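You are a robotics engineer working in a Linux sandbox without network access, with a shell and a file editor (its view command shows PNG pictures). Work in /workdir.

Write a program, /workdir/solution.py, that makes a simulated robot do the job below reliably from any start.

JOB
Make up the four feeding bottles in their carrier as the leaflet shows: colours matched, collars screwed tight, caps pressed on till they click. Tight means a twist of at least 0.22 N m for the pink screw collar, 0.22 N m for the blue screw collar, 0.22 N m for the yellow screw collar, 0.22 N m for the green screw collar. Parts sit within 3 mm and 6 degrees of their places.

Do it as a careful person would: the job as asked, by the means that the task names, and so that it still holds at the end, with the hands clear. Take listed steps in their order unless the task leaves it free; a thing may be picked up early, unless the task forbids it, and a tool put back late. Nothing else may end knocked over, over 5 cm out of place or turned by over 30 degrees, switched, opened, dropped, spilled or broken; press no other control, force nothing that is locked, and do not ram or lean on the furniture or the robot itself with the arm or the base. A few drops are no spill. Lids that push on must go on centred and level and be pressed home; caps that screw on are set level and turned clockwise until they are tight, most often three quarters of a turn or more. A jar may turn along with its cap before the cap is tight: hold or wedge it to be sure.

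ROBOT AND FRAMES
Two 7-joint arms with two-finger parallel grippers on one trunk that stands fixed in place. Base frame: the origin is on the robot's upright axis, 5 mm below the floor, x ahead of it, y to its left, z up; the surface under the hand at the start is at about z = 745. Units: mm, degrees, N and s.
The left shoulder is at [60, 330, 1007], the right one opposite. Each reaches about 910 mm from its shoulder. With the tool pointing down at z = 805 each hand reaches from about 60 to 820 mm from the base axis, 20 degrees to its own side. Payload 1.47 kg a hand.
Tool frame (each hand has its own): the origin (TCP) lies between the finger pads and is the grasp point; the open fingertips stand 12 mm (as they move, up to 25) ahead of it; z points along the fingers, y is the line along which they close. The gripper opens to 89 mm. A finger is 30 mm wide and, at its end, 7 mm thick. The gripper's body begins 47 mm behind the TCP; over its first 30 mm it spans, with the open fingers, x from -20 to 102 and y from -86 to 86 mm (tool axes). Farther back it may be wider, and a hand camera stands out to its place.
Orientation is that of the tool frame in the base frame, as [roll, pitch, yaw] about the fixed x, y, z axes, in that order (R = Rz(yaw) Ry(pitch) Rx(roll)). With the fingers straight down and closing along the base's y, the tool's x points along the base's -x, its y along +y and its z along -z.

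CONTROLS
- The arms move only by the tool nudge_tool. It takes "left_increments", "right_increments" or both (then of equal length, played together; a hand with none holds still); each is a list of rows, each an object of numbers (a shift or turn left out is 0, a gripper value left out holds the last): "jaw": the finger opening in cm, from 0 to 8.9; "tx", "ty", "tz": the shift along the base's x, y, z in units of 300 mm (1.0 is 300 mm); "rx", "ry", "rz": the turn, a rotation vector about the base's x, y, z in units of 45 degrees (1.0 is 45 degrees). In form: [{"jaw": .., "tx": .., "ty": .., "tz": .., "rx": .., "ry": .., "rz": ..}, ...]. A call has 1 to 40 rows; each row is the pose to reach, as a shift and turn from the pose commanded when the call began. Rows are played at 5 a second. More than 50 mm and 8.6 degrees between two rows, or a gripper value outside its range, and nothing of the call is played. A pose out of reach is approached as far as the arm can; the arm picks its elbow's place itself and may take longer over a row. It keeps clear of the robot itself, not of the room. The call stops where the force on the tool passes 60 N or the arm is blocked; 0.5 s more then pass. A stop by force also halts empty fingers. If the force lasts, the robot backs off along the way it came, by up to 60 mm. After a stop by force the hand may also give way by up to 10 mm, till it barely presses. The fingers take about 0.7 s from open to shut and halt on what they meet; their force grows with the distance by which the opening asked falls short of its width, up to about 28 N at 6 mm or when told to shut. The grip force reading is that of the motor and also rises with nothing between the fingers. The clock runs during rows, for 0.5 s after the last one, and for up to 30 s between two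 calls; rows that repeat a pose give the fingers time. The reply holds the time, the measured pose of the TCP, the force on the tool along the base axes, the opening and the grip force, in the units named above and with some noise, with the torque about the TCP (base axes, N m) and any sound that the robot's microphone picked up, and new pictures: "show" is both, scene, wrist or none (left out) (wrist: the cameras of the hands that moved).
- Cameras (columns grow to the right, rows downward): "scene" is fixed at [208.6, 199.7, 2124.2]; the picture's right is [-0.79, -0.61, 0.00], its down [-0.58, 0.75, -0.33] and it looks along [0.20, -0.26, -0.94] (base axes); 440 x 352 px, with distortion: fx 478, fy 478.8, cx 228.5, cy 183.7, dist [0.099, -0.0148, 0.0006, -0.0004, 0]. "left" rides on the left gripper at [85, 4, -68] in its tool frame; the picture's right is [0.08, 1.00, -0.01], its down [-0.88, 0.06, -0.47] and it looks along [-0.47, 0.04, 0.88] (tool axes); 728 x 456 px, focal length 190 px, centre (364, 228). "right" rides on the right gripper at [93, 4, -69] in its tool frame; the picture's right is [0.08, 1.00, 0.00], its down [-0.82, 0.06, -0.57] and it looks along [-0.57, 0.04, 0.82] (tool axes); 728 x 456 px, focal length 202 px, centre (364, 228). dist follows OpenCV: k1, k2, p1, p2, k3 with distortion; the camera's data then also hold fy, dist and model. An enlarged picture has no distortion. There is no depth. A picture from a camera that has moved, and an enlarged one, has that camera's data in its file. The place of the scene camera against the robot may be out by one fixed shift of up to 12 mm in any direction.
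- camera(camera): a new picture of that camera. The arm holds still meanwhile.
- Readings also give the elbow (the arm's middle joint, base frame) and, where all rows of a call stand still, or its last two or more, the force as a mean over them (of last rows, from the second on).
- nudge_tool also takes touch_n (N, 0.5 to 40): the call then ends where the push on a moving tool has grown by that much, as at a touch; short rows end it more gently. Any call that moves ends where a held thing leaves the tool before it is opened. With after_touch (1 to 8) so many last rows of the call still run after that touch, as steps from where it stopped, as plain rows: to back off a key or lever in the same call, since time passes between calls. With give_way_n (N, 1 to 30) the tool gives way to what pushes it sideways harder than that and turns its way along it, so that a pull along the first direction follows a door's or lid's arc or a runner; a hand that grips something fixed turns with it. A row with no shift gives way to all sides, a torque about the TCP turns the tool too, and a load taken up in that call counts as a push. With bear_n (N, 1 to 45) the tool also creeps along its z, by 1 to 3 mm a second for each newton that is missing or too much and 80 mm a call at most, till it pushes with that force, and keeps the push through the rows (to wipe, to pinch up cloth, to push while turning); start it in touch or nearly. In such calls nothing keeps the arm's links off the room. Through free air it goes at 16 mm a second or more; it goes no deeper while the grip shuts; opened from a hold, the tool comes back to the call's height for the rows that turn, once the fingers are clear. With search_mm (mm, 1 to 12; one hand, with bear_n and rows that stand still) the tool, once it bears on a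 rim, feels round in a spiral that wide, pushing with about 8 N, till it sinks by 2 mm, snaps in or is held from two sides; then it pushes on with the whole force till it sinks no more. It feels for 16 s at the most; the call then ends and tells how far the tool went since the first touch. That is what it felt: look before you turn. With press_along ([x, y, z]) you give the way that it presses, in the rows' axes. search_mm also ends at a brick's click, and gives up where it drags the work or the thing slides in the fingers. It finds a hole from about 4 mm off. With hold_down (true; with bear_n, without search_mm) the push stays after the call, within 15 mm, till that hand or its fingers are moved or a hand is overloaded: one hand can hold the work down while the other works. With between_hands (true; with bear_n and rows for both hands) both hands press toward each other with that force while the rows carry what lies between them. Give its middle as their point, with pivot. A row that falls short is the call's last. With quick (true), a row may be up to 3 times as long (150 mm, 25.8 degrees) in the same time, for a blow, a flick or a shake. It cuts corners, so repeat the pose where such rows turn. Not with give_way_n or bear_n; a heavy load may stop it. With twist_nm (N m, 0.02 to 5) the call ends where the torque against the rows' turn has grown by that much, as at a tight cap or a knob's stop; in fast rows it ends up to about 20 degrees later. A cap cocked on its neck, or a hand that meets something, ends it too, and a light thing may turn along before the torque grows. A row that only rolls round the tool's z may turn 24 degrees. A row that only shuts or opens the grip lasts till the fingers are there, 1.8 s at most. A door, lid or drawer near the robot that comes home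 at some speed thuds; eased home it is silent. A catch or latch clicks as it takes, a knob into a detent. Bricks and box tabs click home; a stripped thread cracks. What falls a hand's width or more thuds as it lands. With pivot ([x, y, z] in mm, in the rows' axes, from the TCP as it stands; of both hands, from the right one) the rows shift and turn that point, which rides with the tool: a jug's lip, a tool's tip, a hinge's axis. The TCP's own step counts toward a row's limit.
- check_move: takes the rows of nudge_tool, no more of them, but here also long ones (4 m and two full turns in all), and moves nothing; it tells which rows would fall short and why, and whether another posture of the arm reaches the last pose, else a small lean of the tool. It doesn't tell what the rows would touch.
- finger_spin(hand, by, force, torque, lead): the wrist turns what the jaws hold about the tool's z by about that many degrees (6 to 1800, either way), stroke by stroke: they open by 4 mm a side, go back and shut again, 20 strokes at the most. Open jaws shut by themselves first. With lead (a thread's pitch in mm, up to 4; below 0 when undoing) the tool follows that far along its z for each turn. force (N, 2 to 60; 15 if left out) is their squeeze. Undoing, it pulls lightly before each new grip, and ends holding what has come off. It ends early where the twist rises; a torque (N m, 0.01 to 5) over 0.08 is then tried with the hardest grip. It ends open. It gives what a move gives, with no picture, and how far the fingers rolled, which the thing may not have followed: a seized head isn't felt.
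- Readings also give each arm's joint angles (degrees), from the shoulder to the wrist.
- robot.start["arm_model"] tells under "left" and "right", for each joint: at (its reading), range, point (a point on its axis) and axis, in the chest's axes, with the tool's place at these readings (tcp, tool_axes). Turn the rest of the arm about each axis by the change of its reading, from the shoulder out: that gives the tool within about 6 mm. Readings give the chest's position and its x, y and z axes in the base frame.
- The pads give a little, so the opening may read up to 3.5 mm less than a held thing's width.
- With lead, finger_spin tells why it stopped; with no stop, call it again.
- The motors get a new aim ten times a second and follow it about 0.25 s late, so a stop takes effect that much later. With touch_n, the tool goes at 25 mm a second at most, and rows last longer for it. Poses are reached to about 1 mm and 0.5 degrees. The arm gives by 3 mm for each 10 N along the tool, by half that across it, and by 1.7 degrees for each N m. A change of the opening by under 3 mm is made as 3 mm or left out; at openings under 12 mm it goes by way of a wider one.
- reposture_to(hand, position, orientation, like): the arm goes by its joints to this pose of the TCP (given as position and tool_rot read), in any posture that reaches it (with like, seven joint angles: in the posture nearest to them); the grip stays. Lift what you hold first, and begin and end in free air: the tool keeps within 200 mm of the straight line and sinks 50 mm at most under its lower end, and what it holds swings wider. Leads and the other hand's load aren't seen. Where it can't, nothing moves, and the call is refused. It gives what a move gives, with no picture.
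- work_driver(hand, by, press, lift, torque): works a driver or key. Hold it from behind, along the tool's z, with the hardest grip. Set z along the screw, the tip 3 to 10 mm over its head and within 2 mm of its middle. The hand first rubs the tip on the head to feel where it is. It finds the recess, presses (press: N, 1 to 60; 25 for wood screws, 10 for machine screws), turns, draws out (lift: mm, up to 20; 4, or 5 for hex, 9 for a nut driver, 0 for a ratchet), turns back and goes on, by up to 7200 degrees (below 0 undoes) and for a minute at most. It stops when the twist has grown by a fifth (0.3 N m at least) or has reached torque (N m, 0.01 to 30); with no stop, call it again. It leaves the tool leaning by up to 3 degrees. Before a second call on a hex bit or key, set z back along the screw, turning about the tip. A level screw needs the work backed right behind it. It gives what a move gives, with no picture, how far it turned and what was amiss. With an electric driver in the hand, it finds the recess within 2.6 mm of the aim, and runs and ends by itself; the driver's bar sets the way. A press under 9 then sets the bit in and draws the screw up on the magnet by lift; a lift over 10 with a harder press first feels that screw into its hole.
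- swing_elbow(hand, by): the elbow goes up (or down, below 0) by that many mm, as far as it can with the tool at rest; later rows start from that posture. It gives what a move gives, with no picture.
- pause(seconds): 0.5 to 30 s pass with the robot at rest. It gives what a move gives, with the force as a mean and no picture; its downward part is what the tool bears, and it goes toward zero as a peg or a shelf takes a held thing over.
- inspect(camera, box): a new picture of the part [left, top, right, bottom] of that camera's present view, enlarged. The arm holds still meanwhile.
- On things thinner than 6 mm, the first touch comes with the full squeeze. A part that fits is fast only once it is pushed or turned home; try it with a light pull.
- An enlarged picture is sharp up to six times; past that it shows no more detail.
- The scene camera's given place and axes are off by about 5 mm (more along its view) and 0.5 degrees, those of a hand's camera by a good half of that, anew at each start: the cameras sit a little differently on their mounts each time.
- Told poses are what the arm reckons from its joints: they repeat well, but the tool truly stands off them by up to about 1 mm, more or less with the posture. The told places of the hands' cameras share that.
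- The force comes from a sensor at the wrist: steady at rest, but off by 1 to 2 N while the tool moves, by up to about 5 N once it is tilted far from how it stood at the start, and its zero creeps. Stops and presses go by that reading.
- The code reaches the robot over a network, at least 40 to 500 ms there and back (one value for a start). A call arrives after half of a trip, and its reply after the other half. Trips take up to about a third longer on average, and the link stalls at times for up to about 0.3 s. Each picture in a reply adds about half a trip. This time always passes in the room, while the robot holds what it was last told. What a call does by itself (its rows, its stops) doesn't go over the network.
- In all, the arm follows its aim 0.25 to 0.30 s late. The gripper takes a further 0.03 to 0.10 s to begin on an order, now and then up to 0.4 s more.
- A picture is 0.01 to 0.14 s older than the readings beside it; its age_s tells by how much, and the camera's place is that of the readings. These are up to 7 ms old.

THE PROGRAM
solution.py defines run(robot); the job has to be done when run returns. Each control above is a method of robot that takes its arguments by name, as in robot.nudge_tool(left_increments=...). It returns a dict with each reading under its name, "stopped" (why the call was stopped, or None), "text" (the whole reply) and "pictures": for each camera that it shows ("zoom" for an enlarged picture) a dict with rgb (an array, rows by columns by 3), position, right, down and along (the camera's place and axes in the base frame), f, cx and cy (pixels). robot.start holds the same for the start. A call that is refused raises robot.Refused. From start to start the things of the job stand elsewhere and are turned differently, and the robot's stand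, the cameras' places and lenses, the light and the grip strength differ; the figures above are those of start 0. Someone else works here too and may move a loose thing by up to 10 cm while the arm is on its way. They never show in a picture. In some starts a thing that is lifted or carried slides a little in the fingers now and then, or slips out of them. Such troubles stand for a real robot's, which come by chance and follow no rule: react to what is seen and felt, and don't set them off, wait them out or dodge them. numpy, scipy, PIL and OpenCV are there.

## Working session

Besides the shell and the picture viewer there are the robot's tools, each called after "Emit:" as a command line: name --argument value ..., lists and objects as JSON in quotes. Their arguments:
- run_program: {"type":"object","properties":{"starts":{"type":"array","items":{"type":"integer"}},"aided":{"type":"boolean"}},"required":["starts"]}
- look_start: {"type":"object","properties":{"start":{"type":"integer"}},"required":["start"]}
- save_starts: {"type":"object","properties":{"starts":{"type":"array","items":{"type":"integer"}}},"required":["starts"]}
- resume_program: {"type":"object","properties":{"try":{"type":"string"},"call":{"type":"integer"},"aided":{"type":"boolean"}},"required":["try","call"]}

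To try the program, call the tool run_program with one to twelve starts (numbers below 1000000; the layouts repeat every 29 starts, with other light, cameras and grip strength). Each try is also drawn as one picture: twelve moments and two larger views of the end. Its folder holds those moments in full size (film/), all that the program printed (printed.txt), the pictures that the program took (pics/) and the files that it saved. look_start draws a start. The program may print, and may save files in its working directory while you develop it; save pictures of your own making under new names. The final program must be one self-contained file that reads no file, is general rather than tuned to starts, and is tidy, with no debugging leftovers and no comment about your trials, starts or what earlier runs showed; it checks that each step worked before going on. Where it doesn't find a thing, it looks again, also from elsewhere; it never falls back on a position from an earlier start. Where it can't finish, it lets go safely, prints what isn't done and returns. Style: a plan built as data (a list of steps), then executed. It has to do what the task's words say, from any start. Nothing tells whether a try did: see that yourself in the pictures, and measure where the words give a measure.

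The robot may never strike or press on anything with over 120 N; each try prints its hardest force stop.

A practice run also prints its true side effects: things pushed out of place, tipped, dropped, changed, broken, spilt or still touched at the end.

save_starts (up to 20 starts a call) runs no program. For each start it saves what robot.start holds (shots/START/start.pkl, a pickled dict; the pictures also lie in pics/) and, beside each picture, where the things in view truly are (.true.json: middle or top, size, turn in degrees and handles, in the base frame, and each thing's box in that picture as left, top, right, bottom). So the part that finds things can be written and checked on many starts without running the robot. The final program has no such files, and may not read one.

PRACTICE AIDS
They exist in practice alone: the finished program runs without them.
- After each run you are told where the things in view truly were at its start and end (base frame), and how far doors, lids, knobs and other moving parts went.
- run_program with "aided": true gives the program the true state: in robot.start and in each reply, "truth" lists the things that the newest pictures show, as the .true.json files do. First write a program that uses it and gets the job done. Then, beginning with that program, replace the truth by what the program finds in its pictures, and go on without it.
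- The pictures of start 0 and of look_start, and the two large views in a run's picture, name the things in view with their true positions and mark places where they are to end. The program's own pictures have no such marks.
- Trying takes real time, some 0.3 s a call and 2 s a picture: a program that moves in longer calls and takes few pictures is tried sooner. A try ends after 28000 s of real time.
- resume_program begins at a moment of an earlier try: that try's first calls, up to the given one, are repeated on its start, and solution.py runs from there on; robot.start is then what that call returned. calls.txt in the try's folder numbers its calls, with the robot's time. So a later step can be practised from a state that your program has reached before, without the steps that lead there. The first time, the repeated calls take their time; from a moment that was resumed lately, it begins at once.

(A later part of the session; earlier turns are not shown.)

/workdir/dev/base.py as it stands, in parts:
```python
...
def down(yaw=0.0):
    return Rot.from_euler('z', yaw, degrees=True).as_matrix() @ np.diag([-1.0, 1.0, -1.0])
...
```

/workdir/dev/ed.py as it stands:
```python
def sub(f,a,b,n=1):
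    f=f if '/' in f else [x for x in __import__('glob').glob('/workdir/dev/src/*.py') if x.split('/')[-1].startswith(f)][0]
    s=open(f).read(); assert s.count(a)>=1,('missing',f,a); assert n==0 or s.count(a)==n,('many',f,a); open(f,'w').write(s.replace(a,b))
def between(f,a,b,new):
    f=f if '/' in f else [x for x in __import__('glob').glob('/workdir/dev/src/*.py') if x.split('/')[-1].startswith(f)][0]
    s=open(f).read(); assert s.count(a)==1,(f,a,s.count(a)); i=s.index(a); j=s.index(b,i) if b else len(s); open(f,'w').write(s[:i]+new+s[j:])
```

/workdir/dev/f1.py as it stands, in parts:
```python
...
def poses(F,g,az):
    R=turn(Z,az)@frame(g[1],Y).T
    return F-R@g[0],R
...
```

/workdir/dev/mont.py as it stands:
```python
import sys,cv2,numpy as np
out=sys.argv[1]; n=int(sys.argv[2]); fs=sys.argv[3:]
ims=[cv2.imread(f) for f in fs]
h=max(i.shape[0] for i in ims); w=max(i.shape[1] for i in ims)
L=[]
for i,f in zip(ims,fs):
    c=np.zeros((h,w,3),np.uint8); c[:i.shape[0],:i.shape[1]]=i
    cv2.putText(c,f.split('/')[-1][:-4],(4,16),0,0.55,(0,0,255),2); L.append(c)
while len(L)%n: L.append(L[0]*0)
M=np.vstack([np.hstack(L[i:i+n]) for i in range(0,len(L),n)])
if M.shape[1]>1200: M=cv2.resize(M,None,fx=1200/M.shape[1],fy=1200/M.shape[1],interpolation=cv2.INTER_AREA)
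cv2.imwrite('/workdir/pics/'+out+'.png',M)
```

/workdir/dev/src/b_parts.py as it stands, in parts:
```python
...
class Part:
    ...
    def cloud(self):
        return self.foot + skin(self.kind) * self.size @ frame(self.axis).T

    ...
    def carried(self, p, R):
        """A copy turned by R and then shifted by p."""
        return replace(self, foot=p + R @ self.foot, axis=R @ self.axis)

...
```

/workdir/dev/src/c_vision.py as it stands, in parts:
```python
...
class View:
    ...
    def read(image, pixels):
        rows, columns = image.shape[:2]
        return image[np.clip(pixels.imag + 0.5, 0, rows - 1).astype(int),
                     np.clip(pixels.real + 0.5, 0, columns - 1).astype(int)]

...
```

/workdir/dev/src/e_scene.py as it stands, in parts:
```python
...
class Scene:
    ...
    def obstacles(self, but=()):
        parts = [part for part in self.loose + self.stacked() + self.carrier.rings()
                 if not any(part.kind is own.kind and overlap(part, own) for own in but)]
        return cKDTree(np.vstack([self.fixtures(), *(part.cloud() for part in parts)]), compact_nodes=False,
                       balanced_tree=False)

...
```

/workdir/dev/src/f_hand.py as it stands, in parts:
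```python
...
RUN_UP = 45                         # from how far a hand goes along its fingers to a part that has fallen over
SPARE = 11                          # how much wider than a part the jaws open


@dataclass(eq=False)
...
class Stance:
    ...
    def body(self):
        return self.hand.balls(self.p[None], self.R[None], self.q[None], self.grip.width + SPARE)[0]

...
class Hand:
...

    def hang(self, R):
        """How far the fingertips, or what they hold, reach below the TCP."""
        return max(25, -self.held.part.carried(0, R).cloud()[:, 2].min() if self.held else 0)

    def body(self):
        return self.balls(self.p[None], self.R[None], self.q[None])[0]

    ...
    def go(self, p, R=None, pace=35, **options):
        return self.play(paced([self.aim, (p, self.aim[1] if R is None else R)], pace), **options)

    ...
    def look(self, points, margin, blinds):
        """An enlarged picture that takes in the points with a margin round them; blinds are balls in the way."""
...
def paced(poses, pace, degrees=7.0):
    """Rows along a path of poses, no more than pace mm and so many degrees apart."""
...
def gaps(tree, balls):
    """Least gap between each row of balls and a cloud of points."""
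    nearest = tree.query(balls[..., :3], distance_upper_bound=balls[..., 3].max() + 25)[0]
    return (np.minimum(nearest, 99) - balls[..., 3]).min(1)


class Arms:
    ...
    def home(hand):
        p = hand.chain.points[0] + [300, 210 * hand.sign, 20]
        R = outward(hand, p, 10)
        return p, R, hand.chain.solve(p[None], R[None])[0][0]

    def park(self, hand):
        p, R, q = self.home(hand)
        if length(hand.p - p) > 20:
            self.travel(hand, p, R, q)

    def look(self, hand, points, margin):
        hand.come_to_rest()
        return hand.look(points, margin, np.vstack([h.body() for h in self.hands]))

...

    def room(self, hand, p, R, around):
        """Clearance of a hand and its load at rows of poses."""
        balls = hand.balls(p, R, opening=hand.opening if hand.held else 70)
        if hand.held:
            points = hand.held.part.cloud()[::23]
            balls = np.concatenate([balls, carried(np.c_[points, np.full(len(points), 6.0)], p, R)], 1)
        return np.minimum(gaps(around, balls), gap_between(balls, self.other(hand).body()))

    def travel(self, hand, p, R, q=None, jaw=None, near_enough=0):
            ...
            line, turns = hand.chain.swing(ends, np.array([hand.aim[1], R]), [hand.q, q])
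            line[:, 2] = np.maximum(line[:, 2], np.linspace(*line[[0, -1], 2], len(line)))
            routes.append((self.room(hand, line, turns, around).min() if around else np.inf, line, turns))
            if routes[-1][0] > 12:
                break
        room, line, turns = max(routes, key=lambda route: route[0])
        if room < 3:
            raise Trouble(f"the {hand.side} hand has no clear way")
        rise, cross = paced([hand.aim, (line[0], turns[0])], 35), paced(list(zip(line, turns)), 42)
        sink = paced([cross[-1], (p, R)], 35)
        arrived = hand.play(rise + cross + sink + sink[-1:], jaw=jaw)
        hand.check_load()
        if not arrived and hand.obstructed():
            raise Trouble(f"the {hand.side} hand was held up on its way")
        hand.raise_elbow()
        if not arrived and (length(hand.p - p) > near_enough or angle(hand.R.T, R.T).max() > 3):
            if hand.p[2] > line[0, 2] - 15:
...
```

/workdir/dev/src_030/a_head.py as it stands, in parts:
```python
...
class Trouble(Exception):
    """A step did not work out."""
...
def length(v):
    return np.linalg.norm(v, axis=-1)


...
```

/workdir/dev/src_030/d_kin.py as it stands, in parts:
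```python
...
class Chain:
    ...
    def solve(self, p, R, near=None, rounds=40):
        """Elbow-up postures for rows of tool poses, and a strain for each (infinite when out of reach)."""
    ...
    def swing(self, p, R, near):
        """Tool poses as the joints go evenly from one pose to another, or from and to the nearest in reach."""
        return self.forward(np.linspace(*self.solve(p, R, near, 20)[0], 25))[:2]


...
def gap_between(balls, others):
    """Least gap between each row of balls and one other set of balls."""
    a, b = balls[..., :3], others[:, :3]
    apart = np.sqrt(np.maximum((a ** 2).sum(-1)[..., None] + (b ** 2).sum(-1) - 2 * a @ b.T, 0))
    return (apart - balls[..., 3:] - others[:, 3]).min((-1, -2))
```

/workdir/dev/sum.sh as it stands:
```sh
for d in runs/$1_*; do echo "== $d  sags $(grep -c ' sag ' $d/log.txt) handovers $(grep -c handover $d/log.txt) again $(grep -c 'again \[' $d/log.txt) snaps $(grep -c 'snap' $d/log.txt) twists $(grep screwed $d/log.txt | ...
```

Emit:
run_program --starts '[88,90,92,94,95,101,103,104,110,115]'

```text
start 88: the program ran to its end; ended at 1774 s after 880 calls; force stops 0; side effects: none; picture: runs/035_start88/film.png
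truly, at the start (base frame, mm): bottle carrier middle [713.0, -66.0, 760.0], turned -104.0 degrees; pink feeding bottle middle [767.0, -274.0, 804.0], turned 51.0 degrees; vent tube middle [793.0, 208.0, 786.0], turned 43.0 degrees; latex teat middle [675.0, 219.0, 766.0], turned 99.0 degrees; blue feeding bottle middle [839.0, 289.0, 804.0], turned -35.0 degrees; vent tube middle [707.0, 170.0, 786.0], turned -52.0 degrees; latex teat middle [592.0, 211.0, 766.0], turned 118.0 degrees; yellow feeding bottle middle [695.0, -458.0, 804.0], turned -3.0 degrees; vent tube middle [760.0, -368.0, 760.0], turned -177.0 degrees; latex teat middle [586.0, -343.0, 766.0], turned 70.0 degrees; green feeding bottle middle [775.0, 94.0, 804.0], turned -65.0 degrees; vent tube middle [650.0, -371.0, 786.0], turned 43.0 degrees; latex teat middle [517.0, -348.0, 766.0], turned 33.0 degrees; pink screw collar middle [527.0, -259.0, 758.0], turned 3.0 degrees; teat cap middle [738.0, 242.0, 767.0], turned 123.0 degrees; blue screw collar middle [620.0, -233.0, 758.0], turned -109.0 degrees
truly, at the end (base frame, mm): bottle carrier middle [674.0, -58.0, 760.0], turned -94.0 degrees; pink feeding bottle middle [725.0, -13.0, 810.0], turned 82.0 degrees; vent tube middle [627.0, -7.0, 843.0], turned 23.0 degrees; latex teat middle [627.0, -7.0, 891.0], turned 69.0 degrees; blue feeding bottle middle [720.0, -110.0, 810.0], turned -42.0 degrees; vent tube middle [622.0, -102.0, 843.0], turned 77.0 degrees; latex teat middle [725.0, -13.0, 891.0], turned 106.0 degrees; yellow feeding bottle middle [628.0, -7.0, 810.0], turned 36.0 degrees; vent tube middle [725.0, -14.0, 843.0], turned 93.0 degrees; green feeding bottle middle [622.0, -103.0, 810.0], turned -89.0 degrees; vent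 tube middle [720.0, -109.0, 843.0], turned 61.0 degrees; pink screw collar middle [725.0, -13.0, 869.0], turned -116.0 degrees; teat cap middle [628.0, -7.0, 895.0], turned 103.0 degrees; blue screw collar middle [720.0, -110.0, 869.0], turned -128.0 degrees; teat cap middle [725.0, -13.0, 895.0], turned -140.0 degrees; yellow screw collar middle [628.0, -7.0, 869.0], turned 55.0 degrees
put in the vent tubes: the tube is not where it was seen
All four bottles are made up.

start 90: the program ran to its end; ended at 1762 s after 771 calls; force stops 0; side effects: none; picture: runs/035_start90/film.png
truly, at the start (base frame, mm): bottle carrier middle [555.0, 88.0, 759.0], turned 70.0 degrees; pink feeding bottle middle [572.0, 320.0, 799.0], turned -135.0 degrees; vent tube middle [599.0, 386.0, 782.0], turned 156.0 degrees; latex teat middle [453.0, 414.0, 764.0], turned 112.0 degrees; blue feeding bottle middle [582.0, -287.0, 799.0], turned 28.0 degrees; vent tube middle [496.0, 350.0, 782.0], turned 23.0 degrees; latex teat middle [388.0, 378.0, 764.0], turned -91.0 degrees; yellow feeding bottle middle [582.0, -126.0, 799.0], turned -135.0 degrees; vent tube middle [676.0, -227.0, 755.0], turned 166.0 degrees; latex teat middle [458.0, -197.0, 764.0], turned 18.0 degrees; green feeding bottle middle [600.0, 460.0, 799.0], turned -51.0 degrees; vent tube middle [516.0, -243.0, 782.0], turned 57.0 degrees; latex teat middle [381.0, -233.0, 764.0], turned 98.0 degrees; pink screw collar middle [395.0, 454.0, 757.0], turned -146.0 degrees; teat cap middle [533.0, 435.0, 765.0], turned 161.0 degrees; blue screw collar middle [385.0, -150.0, 757.0], turned -23.0 degrees
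truly, at the end (base frame, mm): bottle carrier middle [555.0, 88.0, 759.0], turned 70.0 degrees; pink feeding bottle middle [498.0, 61.0, 804.0], turned 154.0 degrees; vent tube middle [529.0, 144.0, 834.0], turned -145.0 degrees; latex teat middle [583.0, 32.0, 878.0], turned 82.0 degrees; blue feeding bottle middle [529.0, 144.0, 804.0], turned 68.0 degrees; vent tube middle [583.0, 32.0, 834.0], turned -5.0 degrees; latex teat middle [498.0, 62.0, 878.0], turned -122.0 degrees; yellow feeding bottle middle [583.0, 32.0, 804.0], turned -125.0 degrees; vent tube middle [612.0, 115.0, 834.0], turned 173.0 degrees; latex teat middle [612.0, 115.0, 878.0], turned 46.0 degrees; green feeding bottle middle [612.0, 115.0, 804.0], turned -71.0 degrees; vent tube middle [498.0, 61.0, 834.0], turned 86.0 degrees; latex teat middle [528.0, 144.0, 878.0], turned 88.0 degrees; pink screw collar middle [498.0, 61.0, 858.0], turned 82.0 degrees; teat cap middle [612.0, 115.0, 882.0], turned 138.0 degrees; blue screw collar middle [529.0, 144.0, 858.0], turned -134.0 degrees
put in the vent tubes: the tube is not where it was seen
All four bottles are made up.

start 92: the program ran to its end; ended at 1726 s after 759 calls; force stops 0; side effects: none; picture: runs/035_start92/film.png
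truly, at the start (base frame, mm): bottle carrier middle [493.0, 119.0, 766.0], turned -81.0 degrees; pink feeding bottle middle [627.0, -248.0, 808.0], turned 73.0 degrees; vent tube middle [701.0, 489.0, 781.0], turned 9.0 degrees; latex teat middle [457.0, 430.0, 771.0], turned 65.0 degrees; blue feeding bottle middle [629.0, -78.0, 808.0], turned 24.0 degrees; vent tube middle [538.0, 370.0, 791.0], turned -160.0 degrees; latex teat middle [380.0, 408.0, 771.0], turned 62.0 degrees; yellow feeding bottle middle [583.0, 328.0, 808.0], turned 28.0 degrees; vent tube middle [739.0, -173.0, 762.0], turned -173.0 degrees; latex teat middle [496.0, -141.0, 771.0], turned 112.0 degrees; green feeding bottle middle [588.0, 521.0, 808.0], turned 45.0 degrees; vent tube middle [568.0, -201.0, 791.0], turned 91.0 degrees; latex teat middle [413.0, -181.0, 771.0], turned 70.0 degrees; pink screw collar middle [400.0, 481.0, 763.0], turned -149.0 degrees; teat cap middle [556.0, 453.0, 773.0], turned -171.0 degrees; blue screw collar middle [486.0, -46.0, 763.0], turned 6.0 degrees
truly, at the end (base frame, mm): bottle carrier middle [493.0, 119.0, 766.0], turned -81.0 degrees; pink feeding bottle middle [533.0, 173.0, 814.0], turned 124.0 degrees; vent tube middle [454.0, 65.0, 846.0], turned 131.0 degrees; latex teat middle [533.0, 173.0, 893.0], turned 45.0 degrees; blue feeding bottle middle [547.0, 78.0, 814.0], turned 44.0 degrees; vent tube middle [547.0, 78.0, 846.0], turned 170.0 degrees; latex teat middle [440.0, 159.0, 893.0], turned 25.0 degrees; yellow feeding bottle middle [440.0, 159.0, 814.0], turned 17.0 degrees; latex teat middle [547.0, 78.0, 893.0], turned 101.0 degrees; green feeding bottle middle [454.0, 66.0, 814.0], turned -6.0 degrees; vent tube middle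 [440.0, 159.0, 846.0], turned 124.0 degrees; latex teat middle [453.0, 66.0, 893.0], turned 41.0 degrees; pink screw collar middle [533.0, 173.0, 871.0], turned 70.0 degrees; teat cap middle [547.0, 78.0, 897.0], turned 158.0 degrees; blue screw collar middle [547.0, 78.0, 871.0], turned -25.0 degrees; teat cap middle [440.0, 159.0, 897.0], turned 139.0 degrees
All four bottles are made up.

start 94: the program ran to its end; ended at 1523 s after 784 calls; force stops 0; side effects: none; picture: runs/035_start94/film.png
truly, at the start (base frame, mm): bottle carrier middle [578.0, 61.0, 759.0], turned -176.0 degrees; pink feeding bottle middle [761.0, -222.0, 798.0], turned -101.0 degrees; vent tube middle [665.0, 364.0, 759.0], turned -144.0 degrees; latex teat middle [529.0, 319.0, 765.0], turned -126.0 degrees; blue feeding bottle middle [636.0, 450.0, 802.0], turned -53.0 degrees; vent tube middle [584.0, 301.0, 784.0], turned -174.0 degrees; latex teat middle [437.0, 295.0, 765.0], turned -79.0 degrees; yellow feeding bottle middle [641.0, 263.0, 802.0], turned -67.0 degrees; vent tube middle [607.0, -148.0, 763.0], turned -112.0 degrees; latex teat middle [476.0, -228.0, 765.0], turned 87.0 degrees; green feeding bottle middle [620.0, -291.0, 802.0], turned -149.0 degrees; vent tube middle [556.0, -258.0, 784.0], turned 167.0 degrees; latex teat middle [394.0, -297.0, 765.0], turned -43.0 degrees; pink screw collar middle [448.0, -140.0, 757.0], turned 180.0 degrees; teat cap middle [573.0, 373.0, 766.0], turned 121.0 degrees; blue screw collar middle [506.0, 415.0, 757.0], turned 2.0 degrees
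truly, at the end (base frame, mm): bottle carrier middle [578.0, 61.0, 759.0], turned -176.0 degrees; pink feeding bottle middle [629.0, 17.0, 808.0], turned -82.0 degrees; vent tube middle [622.0, 113.0, 840.0], turned -69.0 degrees; latex teat middle [629.0, 17.0, 886.0], turned -176.0 degrees; blue feeding bottle middle [535.0, 10.0, 808.0], turned -93.0 degrees; vent tube middle [629.0, 17.0, 840.0], turned 157.0 degrees; latex teat middle [528.0, 104.0, 886.0], turned -150.0 degrees; yellow feeding bottle middle [622.0, 112.0, 808.0], turned -86.0 degrees; vent tube middle [528.0, 104.0, 840.0], turned -63.0 degrees; latex teat middle [622.0, 113.0, 886.0], turned 127.0 degrees; green feeding bottle middle [528.0, 104.0, 808.0], turned -109.0 degrees; vent tube middle [535.0, 10.0, 840.0], turned -164.0 degrees; latex teat middle [535.0, 10.0, 886.0], turned -14.0 degrees; pink screw collar middle [629.0, 17.0, 865.0], turned -125.0 degrees; teat cap middle [629.0, 17.0, 891.0], turned 81.0 degrees; blue screw collar middle [535.0, 10.0, 865.0], turned 37.0 degrees
put in the vent tubes: the tube needs another grip
All four bottles are made up.

start 95: the program ran to its end; ended at 472 s after 188 calls; force stops 0; side effects: fb vent0 is still touched; picture: runs/035_start95/film.png
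truly, at the start (base frame, mm): bottle carrier middle [610.0, -1.0, 754.0], turned 101.0 degrees; pink feeding bottle middle [652.0, 204.0, 796.0], turned -87.0 degrees; vent tube middle [743.0, 291.0, 752.0], turned -77.0 degrees; latex teat middle [570.0, 334.0, 759.0], turned 166.0 degrees; blue feeding bottle middle [703.0, 403.0, 796.0], turned -72.0 degrees; vent tube middle [618.0, 301.0, 779.0], turned 6.0 degrees; latex teat middle [472.0, 316.0, 759.0], turned 126.0 degrees; yellow feeding bottle middle [659.0, -339.0, 796.0], turned 169.0 degrees; vent tube middle [810.0, -232.0, 750.0], turned 26.0 degrees; latex teat middle [492.0, -273.0, 759.0], turned -55.0 degrees; green feeding bottle middle [637.0, -170.0, 796.0], turned 149.0 degrees; vent tube middle [561.0, -317.0, 779.0], turned -67.0 degrees; latex teat middle [428.0, -305.0, 759.0], turned -81.0 degrees; pink screw collar middle [424.0, -228.0, 751.0], turned -124.0 degrees; teat cap middle [623.0, 372.0, 761.0], turned -94.0 degrees; blue screw collar middle [512.0, -198.0, 751.0], turned -34.0 degrees
truly, at the end (base frame, mm): bottle carrier middle [610.0, -1.0, 754.0], turned 101.0 degrees; pink feeding bottle middle [571.0, -56.0, 802.0], turned -119.0 degrees; vent tube middle [470.0, -1.0, 1027.0], turned 132.0 degrees; latex teat middle [570.0, 334.0, 759.0], turned 166.0 degrees; blue feeding bottle middle [554.0, 37.0, 802.0], turned -111.0 degrees; vent tube middle [618.0, 301.0, 779.0], turned 6.0 degrees; latex teat middle [472.0, 316.0, 759.0], turned 126.0 degrees; yellow feeding bottle middle [665.0, -39.0, 802.0], turned -158.0 degrees; vent tube middle [647.0, 55.0, 834.0], turned 81.0 degrees; latex teat middle [492.0, -273.0, 759.0], turned -55.0 degrees; green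 feeding bottle middle [647.0, 55.0, 802.0], turned 179.0 degrees; vent tube middle [561.0, -317.0, 779.0], turned -67.0 degrees; latex teat middle [428.0, -305.0, 759.0], turned -81.0 degrees; pink screw collar middle [424.0, -228.0, 751.0], turned -124.0 degrees; teat cap middle [623.0, 372.0, 761.0], turned -94.0 degrees; blue screw collar middle [512.0, -198.0, 751.0], turned -34.0 degrees
put in the vent tubes: the left hand has no clear way
put in the vent tubes: the left hand has no clear way
put in the vent tubes: the left hand has no clear way
put in the vent tubes: the left hand has no clear way
put in the vent tubes: the left hand has no clear way
put in the vent tubes: the left hand has no clear way
put in the vent tubes: the left hand has no clear way
put on the teats: the left hand has no clear way
put on the teats: the left hand has no clear way
put on the teats: the left hand has no clear way
put on the teats: the left hand has no clear way
put on the teats: the left hand has no clear way
put on the teats: the left hand has no clear way
take the hands clear: the left hand has no clear way
take the hands clear: the left hand has no clear way
take the hands clear: the left hand has no clear way
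Not done: the pink pocket (no tube, no teat, no collar, no cap, not screwed tight, not clicked shut)
Not done: the blue pocket (no tube, no teat, no collar, no cap, not screwed tight, not clicked shut)
Not done: the green pocket (no teat, no collar, no cap, not screwed tight, not clicked shut)
Not done: the yellow pocket (no tube, no teat, no collar, no cap, not screwed tight, not clicked shut)

start 101: the program ran to its end; ended at 1764 s after 824 calls; force stops 0; side effects: none; picture: runs/035_start101/film.png
truly, at the start (base frame, mm): bottle carrier middle [635.0, 103.0, 767.0], turned -91.0 degrees; pink feeding bottle middle [761.0, -110.0, 810.0], turned 1.0 degrees; vent tube middle [866.0, 493.0, 783.0], turned -70.0 degrees; latex teat middle [588.0, 384.0, 772.0], turned 106.0 degrees; blue feeding bottle middle [773.0, 306.0, 810.0], turned 71.0 degrees; vent tube middle [686.0, 324.0, 792.0], turned 41.0 degrees; latex teat middle [540.0, 306.0, 772.0], turned -148.0 degrees; yellow feeding bottle middle [759.0, -286.0, 810.0], turned -86.0 degrees; vent tube middle [753.0, -204.0, 767.0], turned 82.0 degrees; latex teat middle [620.0, -199.0, 772.0], turned 95.0 degrees; green feeding bottle middle [751.0, 484.0, 810.0], turned 93.0 degrees; vent tube middle [685.0, -228.0, 792.0], turned -173.0 degrees; latex teat middle [528.0, -231.0, 772.0], turned -82.0 degrees; pink screw collar middle [639.0, -96.0, 764.0], turned 137.0 degrees; teat cap middle [682.0, 403.0, 774.0], turned 122.0 degrees; blue screw collar middle [566.0, -131.0, 764.0], turned 167.0 degrees
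truly, at the end (base frame, mm): bottle carrier middle [635.0, 103.0, 767.0], turned -91.0 degrees; pink feeding bottle middle [685.0, 152.0, 816.0], turned 21.0 degrees; vent tube middle [587.0, 55.0, 849.0], turned 45.0 degrees; latex teat middle [685.0, 152.0, 896.0], turned 47.0 degrees; blue feeding bottle middle [683.0, 55.0, 816.0], turned 32.0 degrees; vent tube middle [684.0, 152.0, 849.0], turned 20.0 degrees; latex teat middle [587.0, 153.0, 896.0], turned -108.0 degrees; yellow feeding bottle middle [587.0, 153.0, 816.0], turned -47.0 degrees; vent tube middle [587.0, 153.0, 849.0], turned -119.0 degrees; latex teat middle [587.0, 55.0, 896.0], turned 91.0 degrees; green feeding bottle middle [587.0, 56.0, 816.0], turned 43.0 degrees; vent tube middle [684.0, 55.0, 849.0], turned -153.0 degrees; pink screw collar middle [685.0, 152.0, 875.0], turned 32.0 degrees; teat cap middle [683.0, 55.0, 901.0], turned 52.0 degrees; blue screw collar middle [683.0, 55.0, 875.0], turned 73.0 degrees; teat cap middle [685.0, 152.0, 901.0], turned 112.0 degrees
put on the teats: the fingers missed the teat
All four bottles are made up.

start 103: the program ran to its end; ended at 1843 s after 835 calls; force stops 0; side effects: none; picture: runs/035_start103/film.png
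truly, at the start (base frame, mm): bottle carrier middle [695.0, -58.0, 752.0], turned 7.0 degrees; pink feeding bottle middle [731.0, 104.0, 794.0], turned 49.0 degrees; vent tube middle [784.0, 213.0, 752.0], turned -17.0 degrees; latex teat middle [614.0, 248.0, 757.0], turned -45.0 degrees; blue feeding bottle middle [708.0, -247.0, 794.0], turned 67.0 degrees; vent tube middle [678.0, 175.0, 776.0], turned -46.0 degrees; latex teat middle [555.0, 258.0, 757.0], turned -56.0 degrees; yellow feeding bottle middle [691.0, -403.0, 794.0], turned 104.0 degrees; vent tube middle [759.0, -321.0, 753.0], turned 80.0 degrees; latex teat middle [551.0, -329.0, 757.0], turned 23.0 degrees; green feeding bottle middle [792.0, 299.0, 794.0], turned -158.0 degrees; vent tube middle [607.0, -365.0, 776.0], turned 127.0 degrees; latex teat middle [503.0, -373.0, 757.0], turned 126.0 degrees; pink screw collar middle [556.0, -268.0, 750.0], turned 59.0 degrees; teat cap middle [720.0, 260.0, 759.0], turned -45.0 degrees; blue screw collar middle [495.0, -303.0, 750.0], turned -47.0 degrees
truly, at the end (base frame, mm): bottle carrier middle [695.0, -57.0, 752.0], turned 7.0 degrees; pink feeding bottle middle [643.0, -15.0, 800.0], turned 40.0 degrees; vent tube middle [736.0, -5.0, 831.0], turned 32.0 degrees; latex teat middle [736.0, -5.0, 877.0], turned -70.0 degrees; blue feeding bottle middle [735.0, -5.0, 800.0], turned 91.0 degrees; vent tube middle [653.0, -110.0, 831.0], turned -78.0 degrees; latex teat middle [643.0, -16.0, 877.0], turned -77.0 degrees; yellow feeding bottle middle [653.0, -109.0, 800.0], turned 134.0 degrees; vent tube middle [643.0, -15.0, 831.0], turned 151.0 degrees; latex teat middle [653.0, -109.0, 877.0], turned 109.0 degrees; green feeding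 bottle middle [747.0, -97.0, 800.0], turned 173.0 degrees; vent tube middle [747.0, -97.0, 831.0], turned 148.0 degrees; latex teat middle [747.0, -97.0, 877.0], turned 176.0 degrees; pink screw collar middle [643.0, -15.0, 856.0], turned 173.0 degrees; teat cap middle [735.0, -5.0, 881.0], turned -64.0 degrees; blue screw collar middle [735.0, -5.0, 856.0], turned 66.0 degrees
All four bottles are made up.

start 104: the program ran to its end; ended at 1790 s after 752 calls; force stops 0; side effects: none; picture: runs/035_start104/film.png
truly, at the start (base frame, mm): bottle carrier middle [501.0, 12.0, 760.0], turned -95.0 degrees; pink feeding bottle middle [777.0, -273.0, 798.0], turned -61.0 degrees; vent tube middle [702.0, 335.0, 775.0], turned 22.0 degrees; latex teat middle [508.0, 296.0, 765.0], turned 157.0 degrees; blue feeding bottle middle [664.0, 367.0, 802.0], turned 52.0 degrees; vent tube middle [579.0, 227.0, 784.0], turned -45.0 degrees; latex teat middle [437.0, 260.0, 765.0], turned 134.0 degrees; yellow feeding bottle middle [609.0, -341.0, 802.0], turned -100.0 degrees; vent tube middle [597.0, -266.0, 784.0], turned 15.0 degrees; latex teat middle [476.0, -226.0, 765.0], turned 32.0 degrees; green feeding bottle middle [638.0, 167.0, 802.0], turned 178.0 degrees; vent tube middle [514.0, -297.0, 784.0], turned 14.0 degrees; latex teat middle [387.0, -256.0, 765.0], turned -73.0 degrees; pink screw collar middle [491.0, -164.0, 757.0], turned 34.0 degrees; teat cap middle [597.0, 289.0, 767.0], turned 85.0 degrees; blue screw collar middle [418.0, -183.0, 757.0], turned -79.0 degrees
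truly, at the end (base frame, mm): bottle carrier middle [500.0, 12.0, 760.0], turned -95.0 degrees; pink feeding bottle middle [551.0, 54.0, 808.0], turned -22.0 degrees; vent tube middle [544.0, -39.0, 839.0], turned 57.0 degrees; latex teat middle [552.0, 54.0, 885.0], turned 73.0 degrees; blue feeding bottle middle [543.0, -39.0, 808.0], turned 42.0 degrees; vent tube middle [551.0, 53.0, 839.0], turned -64.0 degrees; latex teat middle [457.0, 62.0, 885.0], turned 101.0 degrees; yellow feeding bottle middle [458.0, 62.0, 808.0], turned -72.0 degrees; vent tube middle [458.0, 62.0, 839.0], turned 43.0 degrees; latex teat middle [450.0, -30.0, 885.0], turned 22.0 degrees; green feeding bottle middle [450.0, -30.0, 808.0], turned 158.0 degrees; vent tube middle [450.0, -30.0, 839.0], turned 53.0 degrees; latex teat middle [544.0, -39.0, 885.0], turned -104.0 degrees; pink screw collar middle [551.0, 54.0, 864.0], turned 143.0 degrees; teat cap middle [551.0, 54.0, 890.0], turned 35.0 degrees; blue screw collar middle [543.0, -39.0, 864.0], turned 29.0 degrees
All four bottles are made up.

start 110: the program ran to its end; ended at 1743 s after 787 calls; force stops 0; side effects: none; picture: runs/035_start110/film.png
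truly, at the start (base frame, mm): bottle carrier middle [707.0, 93.0, 762.0], turned 24.0 degrees; pink feeding bottle middle [700.0, 526.0, 803.0], turned 50.0 degrees; vent tube middle [691.0, 420.0, 786.0], turned 105.0 degrees; latex teat middle [584.0, 400.0, 767.0], turned -55.0 degrees; blue feeding bottle middle [757.0, -82.0, 803.0], turned 153.0 degrees; vent tube middle [656.0, 379.0, 786.0], turned -81.0 degrees; latex teat middle [509.0, 369.0, 767.0], turned -141.0 degrees; yellow feeding bottle middle [819.0, -216.0, 803.0], turned 23.0 degrees; vent tube middle [795.0, -157.0, 786.0], turned 19.0 degrees; latex teat middle [679.0, -227.0, 767.0], turned -143.0 degrees; green feeding bottle middle [727.0, 361.0, 803.0], turned 94.0 degrees; vent tube middle [749.0, -216.0, 786.0], turned 137.0 degrees; latex teat middle [640.0, -268.0, 767.0], turned -166.0 degrees; pink screw collar middle [562.0, 485.0, 760.0], turned 20.0 degrees; teat cap middle [638.0, 455.0, 769.0], turned 88.0 degrees; blue screw collar middle [514.0, 431.0, 760.0], turned 49.0 degrees
truly, at the end (base frame, mm): bottle carrier middle [669.0, 83.0, 762.0], turned 9.0 degrees; pink feeding bottle middle [617.0, 121.0, 809.0], turned 9.0 degrees; vent tube middle [720.0, 45.0, 840.0], turned 63.0 degrees; latex teat middle [720.0, 45.0, 884.0], turned -116.0 degrees; blue feeding bottle middle [708.0, 135.0, 809.0], turned 159.0 degrees; vent tube middle [708.0, 134.0, 840.0], turned -111.0 degrees; latex teat middle [708.0, 134.0, 884.0], turned -101.0 degrees; yellow feeding bottle middle [631.0, 31.0, 809.0], turned 63.0 degrees; vent tube middle [616.0, 121.0, 840.0], turned 48.0 degrees; latex teat middle [631.0, 31.0, 884.0], turned -93.0 degrees; green feeding bottle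 middle [720.0, 45.0, 809.0], turned 92.0 degrees; vent tube middle [631.0, 31.0, 840.0], turned 151.0 degrees; latex teat middle [617.0, 120.0, 884.0], turned -110.0 degrees; pink screw collar middle [617.0, 121.0, 864.0], turned -145.0 degrees; teat cap middle [720.0, 45.0, 889.0], turned 58.0 degrees; blue screw collar middle [708.0, 135.0, 864.0], turned -121.0 degrees
All four bottles are made up.

start 115: the program ran to its end; ended at 1548 s after 786 calls; force stops 0; side effects: none; picture: runs/035_start115/film.png
truly, at the start (base frame, mm): bottle carrier middle [650.0, 79.0, 764.0], turned 64.0 degrees; pink feeding bottle middle [769.0, 391.0, 803.0], turned -112.0 degrees; vent tube middle [759.0, 308.0, 787.0], turned -101.0 degrees; latex teat middle [604.0, 356.0, 769.0], turned 36.0 degrees; blue feeding bottle middle [751.0, -304.0, 803.0], turned 102.0 degrees; vent tube middle [665.0, 317.0, 787.0], turned -1.0 degrees; latex teat middle [546.0, 336.0, 769.0], turned -92.0 degrees; yellow feeding bottle middle [694.0, 239.0, 803.0], turned -27.0 degrees; vent tube middle [837.0, -240.0, 760.0], turned 2.0 degrees; latex teat middle [642.0, -224.0, 769.0], turned 81.0 degrees; green feeding bottle middle [797.0, -186.0, 803.0], turned 176.0 degrees; vent tube middle [687.0, -279.0, 787.0], turned -139.0 degrees; latex teat middle [577.0, -282.0, 769.0], turned -127.0 degrees; pink screw collar middle [596.0, -191.0, 762.0], turned -166.0 degrees; teat cap middle [679.0, 376.0, 770.0], turned 85.0 degrees; blue screw collar middle [560.0, 424.0, 762.0], turned -13.0 degrees
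truly, at the end (base frame, mm): bottle carrier middle [650.0, 79.0, 764.0], turned 65.0 degrees; pink feeding bottle middle [593.0, 58.0, 808.0], turned -132.0 degrees; vent tube middle [630.0, 136.0, 837.0], turned -122.0 degrees; latex teat middle [707.0, 99.0, 879.0], turned 26.0 degrees; blue feeding bottle middle [630.0, 136.0, 808.0], turned 142.0 degrees; latex teat middle [670.0, 23.0, 879.0], turned -124.0 degrees; yellow feeding bottle middle [670.0, 22.0, 808.0], turned -25.0 degrees; vent tube middle [707.0, 99.0, 837.0], turned 48.0 degrees; latex teat middle [593.0, 59.0, 879.0], turned -169.0 degrees; green feeding bottle middle [707.0, 100.0, 808.0], turned -164.0 degrees; vent tube middle [593.0, 59.0, 837.0], turned -100.0 degrees; latex teat middle [629.0, 136.0, 879.0], turned -67.0 degrees; pink screw collar middle [593.0, 58.0, 860.0], turned -54.0 degrees; teat cap middle [707.0, 100.0, 883.0], turned 65.0 degrees; blue screw collar middle [630.0, 136.0, 860.0], turned 70.0 degrees; teat cap middle [630.0, 136.0, 883.0], turned 173.0 degrees
All four bottles are made up.
```

```bash
cd /workdir; cp -r dev/src dev/src_035; bash dev/sum.sh 035 160; grep "scrutiny" runs/035_*/log.txt | cut -c1-140
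```

```text
== runs/035_start101  sags 3 handovers 2 again 1 snaps 4 twists 0.77 0.79 0.81 0.85 
 605.5 TROUBLE put on the teats the fingers missed the teat
== runs/035_start103  sags 7 handovers 1 again 5 snaps 4 twists 0.69 0.50 0.72 0.68 
 461.6    told left ['left hand out of reach, approached as far as the arm can: row 1']
 481.8    told left ['left hand out of reach, approached as far as the arm can: row 1']
== runs/035_start104  sags 3 handovers 1 again 3 snaps 4 twists 0.54 0.59 0.67 0.52 
== runs/035_start110  sags 6 handovers 0 again 5 snaps 4 twists 0.71 0.52 0.81 0.57 
 163.5 slide Carrier(centre=array([706.4,  91.9, 744.2]), yaw=np.float64(24.379096456989885), size=np.float64(0.9890092935938131), match=0.0) Carrier(centre=arr
== runs/035_start115  sags 4 handovers 0 again 7 snaps 4 twists 0.59 0.69 0.72 0.77 
== runs/035_start88  sags 7 handovers 1 again 7 snaps 4 twists 0.83 0.72 0.71 0.63 
 148.9 slide Carrier(centre=array([713.8, -66.3, 743.1]), yaw=np.float64(-13.853429808676104), size=np.float64(1.0564722796711246), match=0.0) Carrier(centre=ar
 529.6 TROUBLE put in the vent tubes the tube is not where it was seen
== runs/035_start90  sags 5 handovers 0 again 6 snaps 4 twists 0.76 0.92 0.78 0.74 
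 424.9 TROUBLE put in the vent tubes the tube is not where it was seen
== runs/035_start92  sags 2 handovers 1 again 4 snaps 4 twists 1.13 0.87 0.83 0.73 
== runs/035_start94  sags 2 handovers 0 again 3 snaps 4 twists 0.57 0.71 0.52 0.84 
 331.5 TROUBLE put in the vent tubes the tube needs another grip
== runs/035_start95  sags 1 handovers 1 again 0 snaps 0 twists 
 471.8 TROUBLE put in the vent tubes the left hand has no clear way
 471.8 TROUBLE put in the vent tubes the left hand has no clear way
 471.8 TROUBLE put in the vent tubes the left hand has no clear way
 471.8 TROUBLE put in the vent tubes the left hand has no clear way
 471.8 TROUBLE put in the vent tubes the left hand has no clear way
 471.8 TROUBLE put in the vent tubes the left hand has no clear way
 471.8 TROUBLE put in the vent tubes the left hand has no clear way
 471.8 TROUBLE put on the teats the left hand has no clear way
 471.8 TROUBLE put on the teats the left hand has no clear way
 471.8 TROUBLE put on the teats the left hand has no clear way
 471.8 TROUBLE put on the teats the left hand has no clear way
 471.8 TROUBLE put on the teats the left hand has no clear way
 471.8 TROUBLE put on the teats the left hand has no clear way
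runs/035_start110/log.txt: 349.2 scrutiny [755.8 -82.2 801.9] 0.05 0.56 [755.8 -82.1 801.8] 0.03 0.55
runs/035_start115/log.txt: 186.0 scrutiny [ 796.6 -187.9  803.7] 0.08 0.63 [ 796.6 -187.9  803.7] 0.08 0.63
runs/035_start115/log.txt: 270.1 scrutiny [ 750.7 -305.8  803.3] 0.11 0.61 [ 750.7 -305.8  803.2] 0.12 0.61
runs/035_start88/log.txt: 529.6 scrutiny [710.8 170.7 787.7] 1.73 0.06 [679.8 131.6 784.7] 37.48 0.25
runs/035_start90/log.txt: 424.9 scrutiny [593.3 384.8 783.2] 1.51 0.04 [628.5 421.1 778.9] 37.69 0.16
runs/035_start95/log.txt: 285.1 scrutiny [652.  203.6 796.9] 0.12 0.58 [652.1 203.6 797. ] 0.13 0.58
runs/035_start95/log.txt: 333.5 scrutiny [703.3 402.6 796.7] 0.07 0.56 [703.3 402.6 796.8] 0.07 0.56
```

```bash
cd /workdir && awk '$1>415' runs/035_start95/log.txt | grep -v "stock" | cut -c1-330 | head -16; tail -14 runs/035_start95/calls.txt; ls runs/035_start95/film runs/035_start95/*.pkl | tr '\n' ' '; python3 dev/mont.py a 3 runs/035_start95/k04[4-7]* $(ls runs/035_start95/film/* | tail -2)
```

```text
 418.2 top tube green [ 0.2  0.6 -0. ] tilt 0.2
 418.2 shows tube teal [646.1  54.9 795.5] tilt 0.2 match 0.82 colour 0.90
 418.2 STEP 8 put in the vent tubes 0 cpu 109
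 418.2 choice 7.52 [778.7 299.4 740.1] 71.72 left 58.00 8.01 350 1.42 pink
 434.1 shows tube teal [778.5 298.9 739.9] tilt 71.4 match 0.76 colour 0.81
 440.8 grasp tube width 8.0 opening 8.5 force 27.8
 442.8 handover [ 453.2   -7.2 1021.2] [ 0.5  0.8 -0.2] [ 487.3  -37.1 1060.1] [-0.3  0.7 -0.6] [  68.2   32.9   -2.3   86.6  -60.2  109.3 -102.8] [ 13.    9.7   1.  100.6  48.9  85.  -32.3]
 461.0 load [0.5 0.3 0.3] lean 0.2 0.65
 461.0 shows tube teal [ 457.4   26.7 1001.6] tilt 50.0 match 0.65 colour 0.69
 462.8 shows tube teal [ 457.8   26.2 1002.1] tilt 50.4 match 0.80 colour 0.00
 468.8 grasp tube width 22.4 opening 22.5 force 27.3
 471.8 TROUBLE put in the vent tubes the left hand has no clear way
 471.8 TROUBLE put in the vent tubes the left hand has no clear way
 471.8 TROUBLE put in the vent tubes the left hand has no clear way
 471.8 TROUBLE put in the vent tubes the left hand has no clear way
 471.8 TROUBLE put in the vent tubes the left hand has no clear way
175 440.8 s nudge_tool
176 442.8 s nudge_tool
177 452.2 s nudge_tool
178 455.8 s nudge_tool
179 459.8 s nudge_tool
180 461.0 s pause
181 461.3 s inspect
182 462.8 s pause
183 463.1 s inspect
184 464.4 s nudge_tool
185 467.6 s nudge_tool
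186 468.8 s nudge_tool
187 470.0 s nudge_tool
188 471.8 s nudge_tool
runs/035_start95/s02.pkl runs/035_start95/s03.pkl runs/035_start95/s04.pkl runs/035_start95/s05.pkl runs/035_start95/s06.pkl runs/035_start95/s07.pkl runs/035_start95/s08.pkl  runs/035_start95/film: 00_0s.png 01_20s.png 02_39s.png 03_67s.png 04_88s.png 05_127s.png 06_197s.png 07_232s.png 08_280s.png 09_334s.png 10_401s.png 11_472s.png 
```

View /workdir/pics/a.png

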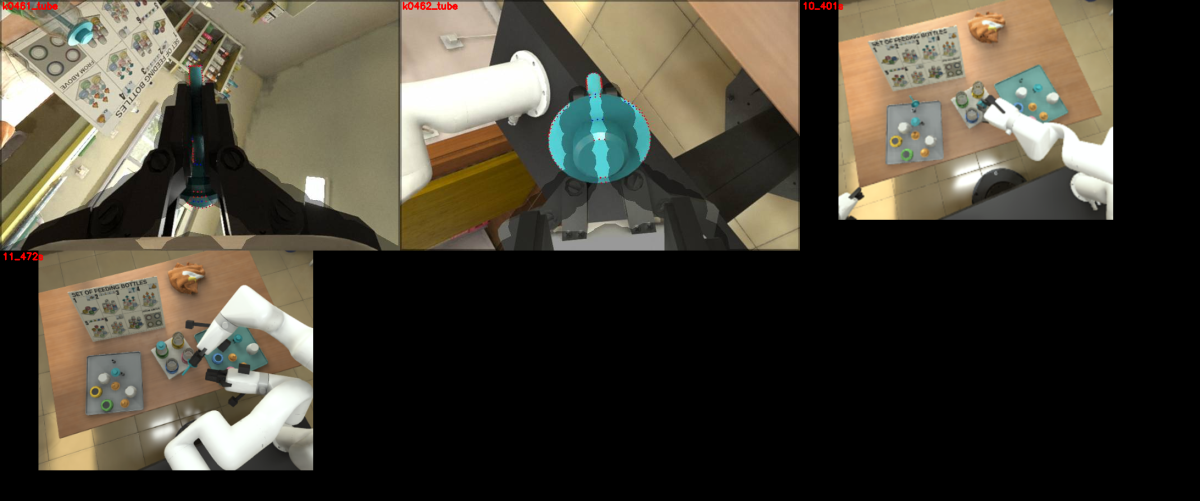

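```bash
cd /workdir && cat > /tmp/e1.py <<'E'
exec(open('dev/ed.py').read())
between('f','''    def park(self, hand):''','''    def look(self, hand, points, margin):''','''    def is_parked(self, hand):
        return length(hand.p - self.home(hand)[0]) < 20

    def can_park(self, hand):
        return self.route(hand, *self.home(hand))[0] > LEAST_ROOM

    def park(self, hand):
        """Take a hand out of the way. Where the other hand bars it, both draw back, or that one goes first."""
        other = self.other(hand)
        if self.is_parked(hand):
            return
        for tried in range(4):
            if self.can_park(hand) or self.is_parked(other):
                break
            if tried and (other.held or other.squeeze < 4) and self.can_park(other):
                self.travel(other, *self.home(other))
                break
            for aloft in (h for h in self.hands if h.p[2] > self.scene.table + 170):
                aloft.go(aloft.aim[0] - aloft.R[:, 2] * 50, pace=20)
        self.travel(hand, *self.home(hand))

''')
between('f','''    def room(self, hand, p, R, around):''','''        rise, cross = paced(''','''    def room(self, hand, p, R, around=None):
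        """Clearance of a hand and its load at rows of poses, from the other arm and its load and from obstacles."""
        other = self.other(hand)
        balls = np.concatenate([hand.balls(p, R, opening=hand.opening if hand.held else 70), hand.load_balls(p, R)], 1)
        room = gap_between(balls, np.vstack([other.body(), *other.load_balls(other.p[None], other.R[None])]))
        return np.minimum(gaps(around, balls), room) if around else room

    def route(self, hand, p, R, q):
        """The clearance, points and turns of the lowest clear crossing between the spots over a hand and a goal."""
        around, routes = self.scene and self.scene.obstacles(), []
        ends, attitudes = np.array([hand.aim[0], p]), np.array([hand.aim[1], R])
        lowest = ends[:, 2].max()
        if around:
            far = length((p - hand.p)[:2]) > 130
            lowest = self.scene.table + 135 * self.scene.size + hand.hang(hand.R) if far else ends[:, 2].min()
        for level in lowest + np.arange(0, 220, 15):
            line, turns = hand.chain.swing(np.c_[ends[:, :2], np.maximum(ends[:, 2], level)], attitudes, [hand.q, q])
            line[:, 2] = np.maximum(line[:, 2], np.linspace(*line[[0, -1], 2], len(line)))
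            if not around:
                return np.inf, line, turns
            shafts = np.linspace(ends, line[[0, -1]], 6)[1:].reshape(-1, 3), np.tile(attitudes, (5, 1, 1))
            routes.append((min(*self.room(hand, line, turns, around), *self.room(hand, *shafts)), line, turns))
            if routes[-1][0] > 12:
                break
        return max(routes, key=lambda route: route[0])

    def travel(self, hand, p, R, q=None, jaw=None, near_enough=0):
        """Go straight up, across at a clear height with the wrist turning as its joints allow, and down."""
        q = hand.chain.solve(p[None], R[None])[0][0] if q is None else q
        room, line, turns = self.route(hand, p, R, q)
        if room < LEAST_ROOM:
            raise Trouble(f"the {hand.side} hand has no clear way")
''')
sub('f','''    def hang(self, R):''','''    def load_balls(self, p, R):
        """What the hand holds, if anything, as balls at rows of poses."""
        points = self.held.part.cloud()[::23] if self.held else np.empty((0, 3))
        return carried(np.c_[points, np.full(len(points), 6.0)], p, R)

    def hang(self, R):''')
sub('f','''SPARE = 11                          # how much wider than a part the jaws open
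''','''SPARE = 11                          # how much wider than a part the jaws open
LEAST_ROOM = 3                      # the least clearance with which a hand travels
''')
E
python3 /tmp/e1.py; sed -n 1,75p dev/dry.py | cut -c1-220
```

```text
# kinematic dry run: no vision, no contact
exec(open('/workdir/dev/load.py').read())
import traceback
class Dry(FakeRobot):
    def __init__(s,k):
        super().__init__(k); s.t=0; s.calls=0; s.pics=0; s.st={}
    def setup(s,job):
        s.job=job
        for h in job.hands:
            p,R,q=job.home(h); s.st[h.side]=dict(p=p,R=R,q=q,jaw=89.,f=0.,h=h); 
        for h in job.hands: h.note(s.reply()); h.aim=h.p,h.R
    def reply(s,stopped=None,text=''):
        r=dict(stopped=stopped,text=text,time_s=s.t)
        for k,v in s.st.items():
            r.update({k+'_position':v['p'],k+'_tool_rot':Rot.from_matrix(v['R']).as_euler('xyz',degrees=True),k+'_joint angles':np.degrees(v['q']),k+'_force':[0,0,0],k+'_torque':[0,0,0],k+'_opening':v['jaw'],k+'_grip_for
        return r
    def track(s,v,p,R):
        c=v['h'].chain; q=v['q'][None].copy(); m=s.start['arm_model'][v['h'].side]; lo,hi=np.radians(m['range']).T
        for i in range(12):
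            at,tool,pts,axes=c.forward(q)
            e=np.r_[(p-at[0])/300,Rot.from_matrix(R@tool[0].T).as_rotvec()]
            if length(e)<1e-3: break
            J=np.concatenate([np.cross(axes,at[:,None]-pts)/300,axes],2)[0]
            ea=(Chain.EASY-q[0])*np.array([0,0,.3,0,.03,.03,.02])*(i<2); q[0]=np.clip(q[0]+ea+J@np.linalg.solve(J.T@J+1e-3*np.eye(6),e-J.T@ea),lo,hi)
        v['q']=q[0]; return length(e)<0.01
    def nudge_tool(s,left_increments=None,right_increments=None,**kw):
        side='left' if left_increments else 'right'; rows=left_increments or right_increments; v=s.st[side]; p0,R0=v['p'],v['R']; s.calls+=1
        assert len(rows)<=40
        for r in rows:
            p=p0+300*np.array([r['tx'],r['ty'],r['tz']]); R=Rot.from_rotvec(45*np.array([r['rx'],r['ry'],r['rz']]),degrees=True).as_matrix()@R0
            d=length(p-v['p']); a=np.degrees(Rot.from_matrix(R@v['R'].T).magnitude()); assert d<50 and a<8.6,(d,a)
            s.t+=max(0.2,d/25 if 'touch_n' in kw else 0)
            if not s.track(v,p,R):
                log('!!! unreachable',side,p,R[:,2],np.degrees(v['q'])); at,tool,_,_=v['h'].chain.forward(v['q'][None]); v['p'],v['R']=at[0],tool[0]; break
            v['p'],v['R']=p,R
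            if 'jaw' in r: v['jaw']=r['jaw']*10; v['f']=0
        s.t+=0.8
        return s.reply(text='heard: snap'*any(f.name=='press' for f in traceback.extract_stack()))
    def pause(s,seconds): s.t+=1; return s.reply()
    def swing_elbow(s,hand,by):
        v=s.st[hand]; v['q']=v['h'].chain.solve(v['p'][None],v['R'][None])[0][0]; s.t+=2; return s.reply()
    def reposture_to(s,hand,position,orientation,like):
        v=s.st[hand]; v['p']=np.array(position); v['R']=Rot.from_euler('xyz',orientation,degrees=True).as_matrix(); v['q']=np.radians(like); s.track(v,v['p'],v['R']); s.t+=4
        return s.reply()
def told(h,r): _S['t']=r['time_s']
def mark(job,step,tries): log('STEP',step.title,tries,'cpu %.0f'%time.process_time())
def fit(views,posed,spread,cover=()): return [replace(p,match=0.7) for p in posed(np.zeros(len(spread)))]
def shows(v,p,l=0): return True
Hand.load_view=lambda s,v:v
def _zoom(self,box,blinds): self.robot.pics+=1; self.robot.t+=0.5; return None
Hand.zoom=_zoom
def _has(self,grip,**k):
    v=self.robot.st[self.side]; v['jaw']=grip.width; v['f']=20; self.note(self.robot.reply()); return True
Hand.shut_on=_has
Job.look_again=lambda s:None
Job.bear_down=lambda *a:None
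Hand.feel=(lambda f:lambda s,p,R,way=Z,gently=10,touch=4:f(s,p,R,way,gently,touch)+(5 if sys._getframe(1).f_code.co_name=='press' else 0))(Hand.feel)
Job.wind=lambda s,*a:0.6
_log=log
def log(*a):
    if a[0] in ('choice','STEP','TROUBLE','twist','slide','handover','press from') or str(a[0]).startswith(('!!!','   reposture','   short')): 
        if a[0]!='STEP' or a[2] or V: _log(*a)
FakeRobot=Dry
V='-v' in sys.argv
if sys.argv[0].endswith('dry.py'):
  for k in [int(a) for a in sys.argv[1:] if a.isdigit()]:
    print('=====',k); t0=time.process_time()
    j=job_from(f'dev/scenes/{k}.pkl',k); r=j.hands[0].robot; r.setup(j)
    for h in j.hands: j.touch_plate(h)
    while (st:=next((s for s in PLAN if s.open(j)),None)) and len(j.troubles)<2: j.attempt(st)
    print('left',len(j.left_to_do()),'sim %.0f calls %d pics %d cpu %.0f'%(r.t,r.calls,r.pics,time.process_time()-t0))
```

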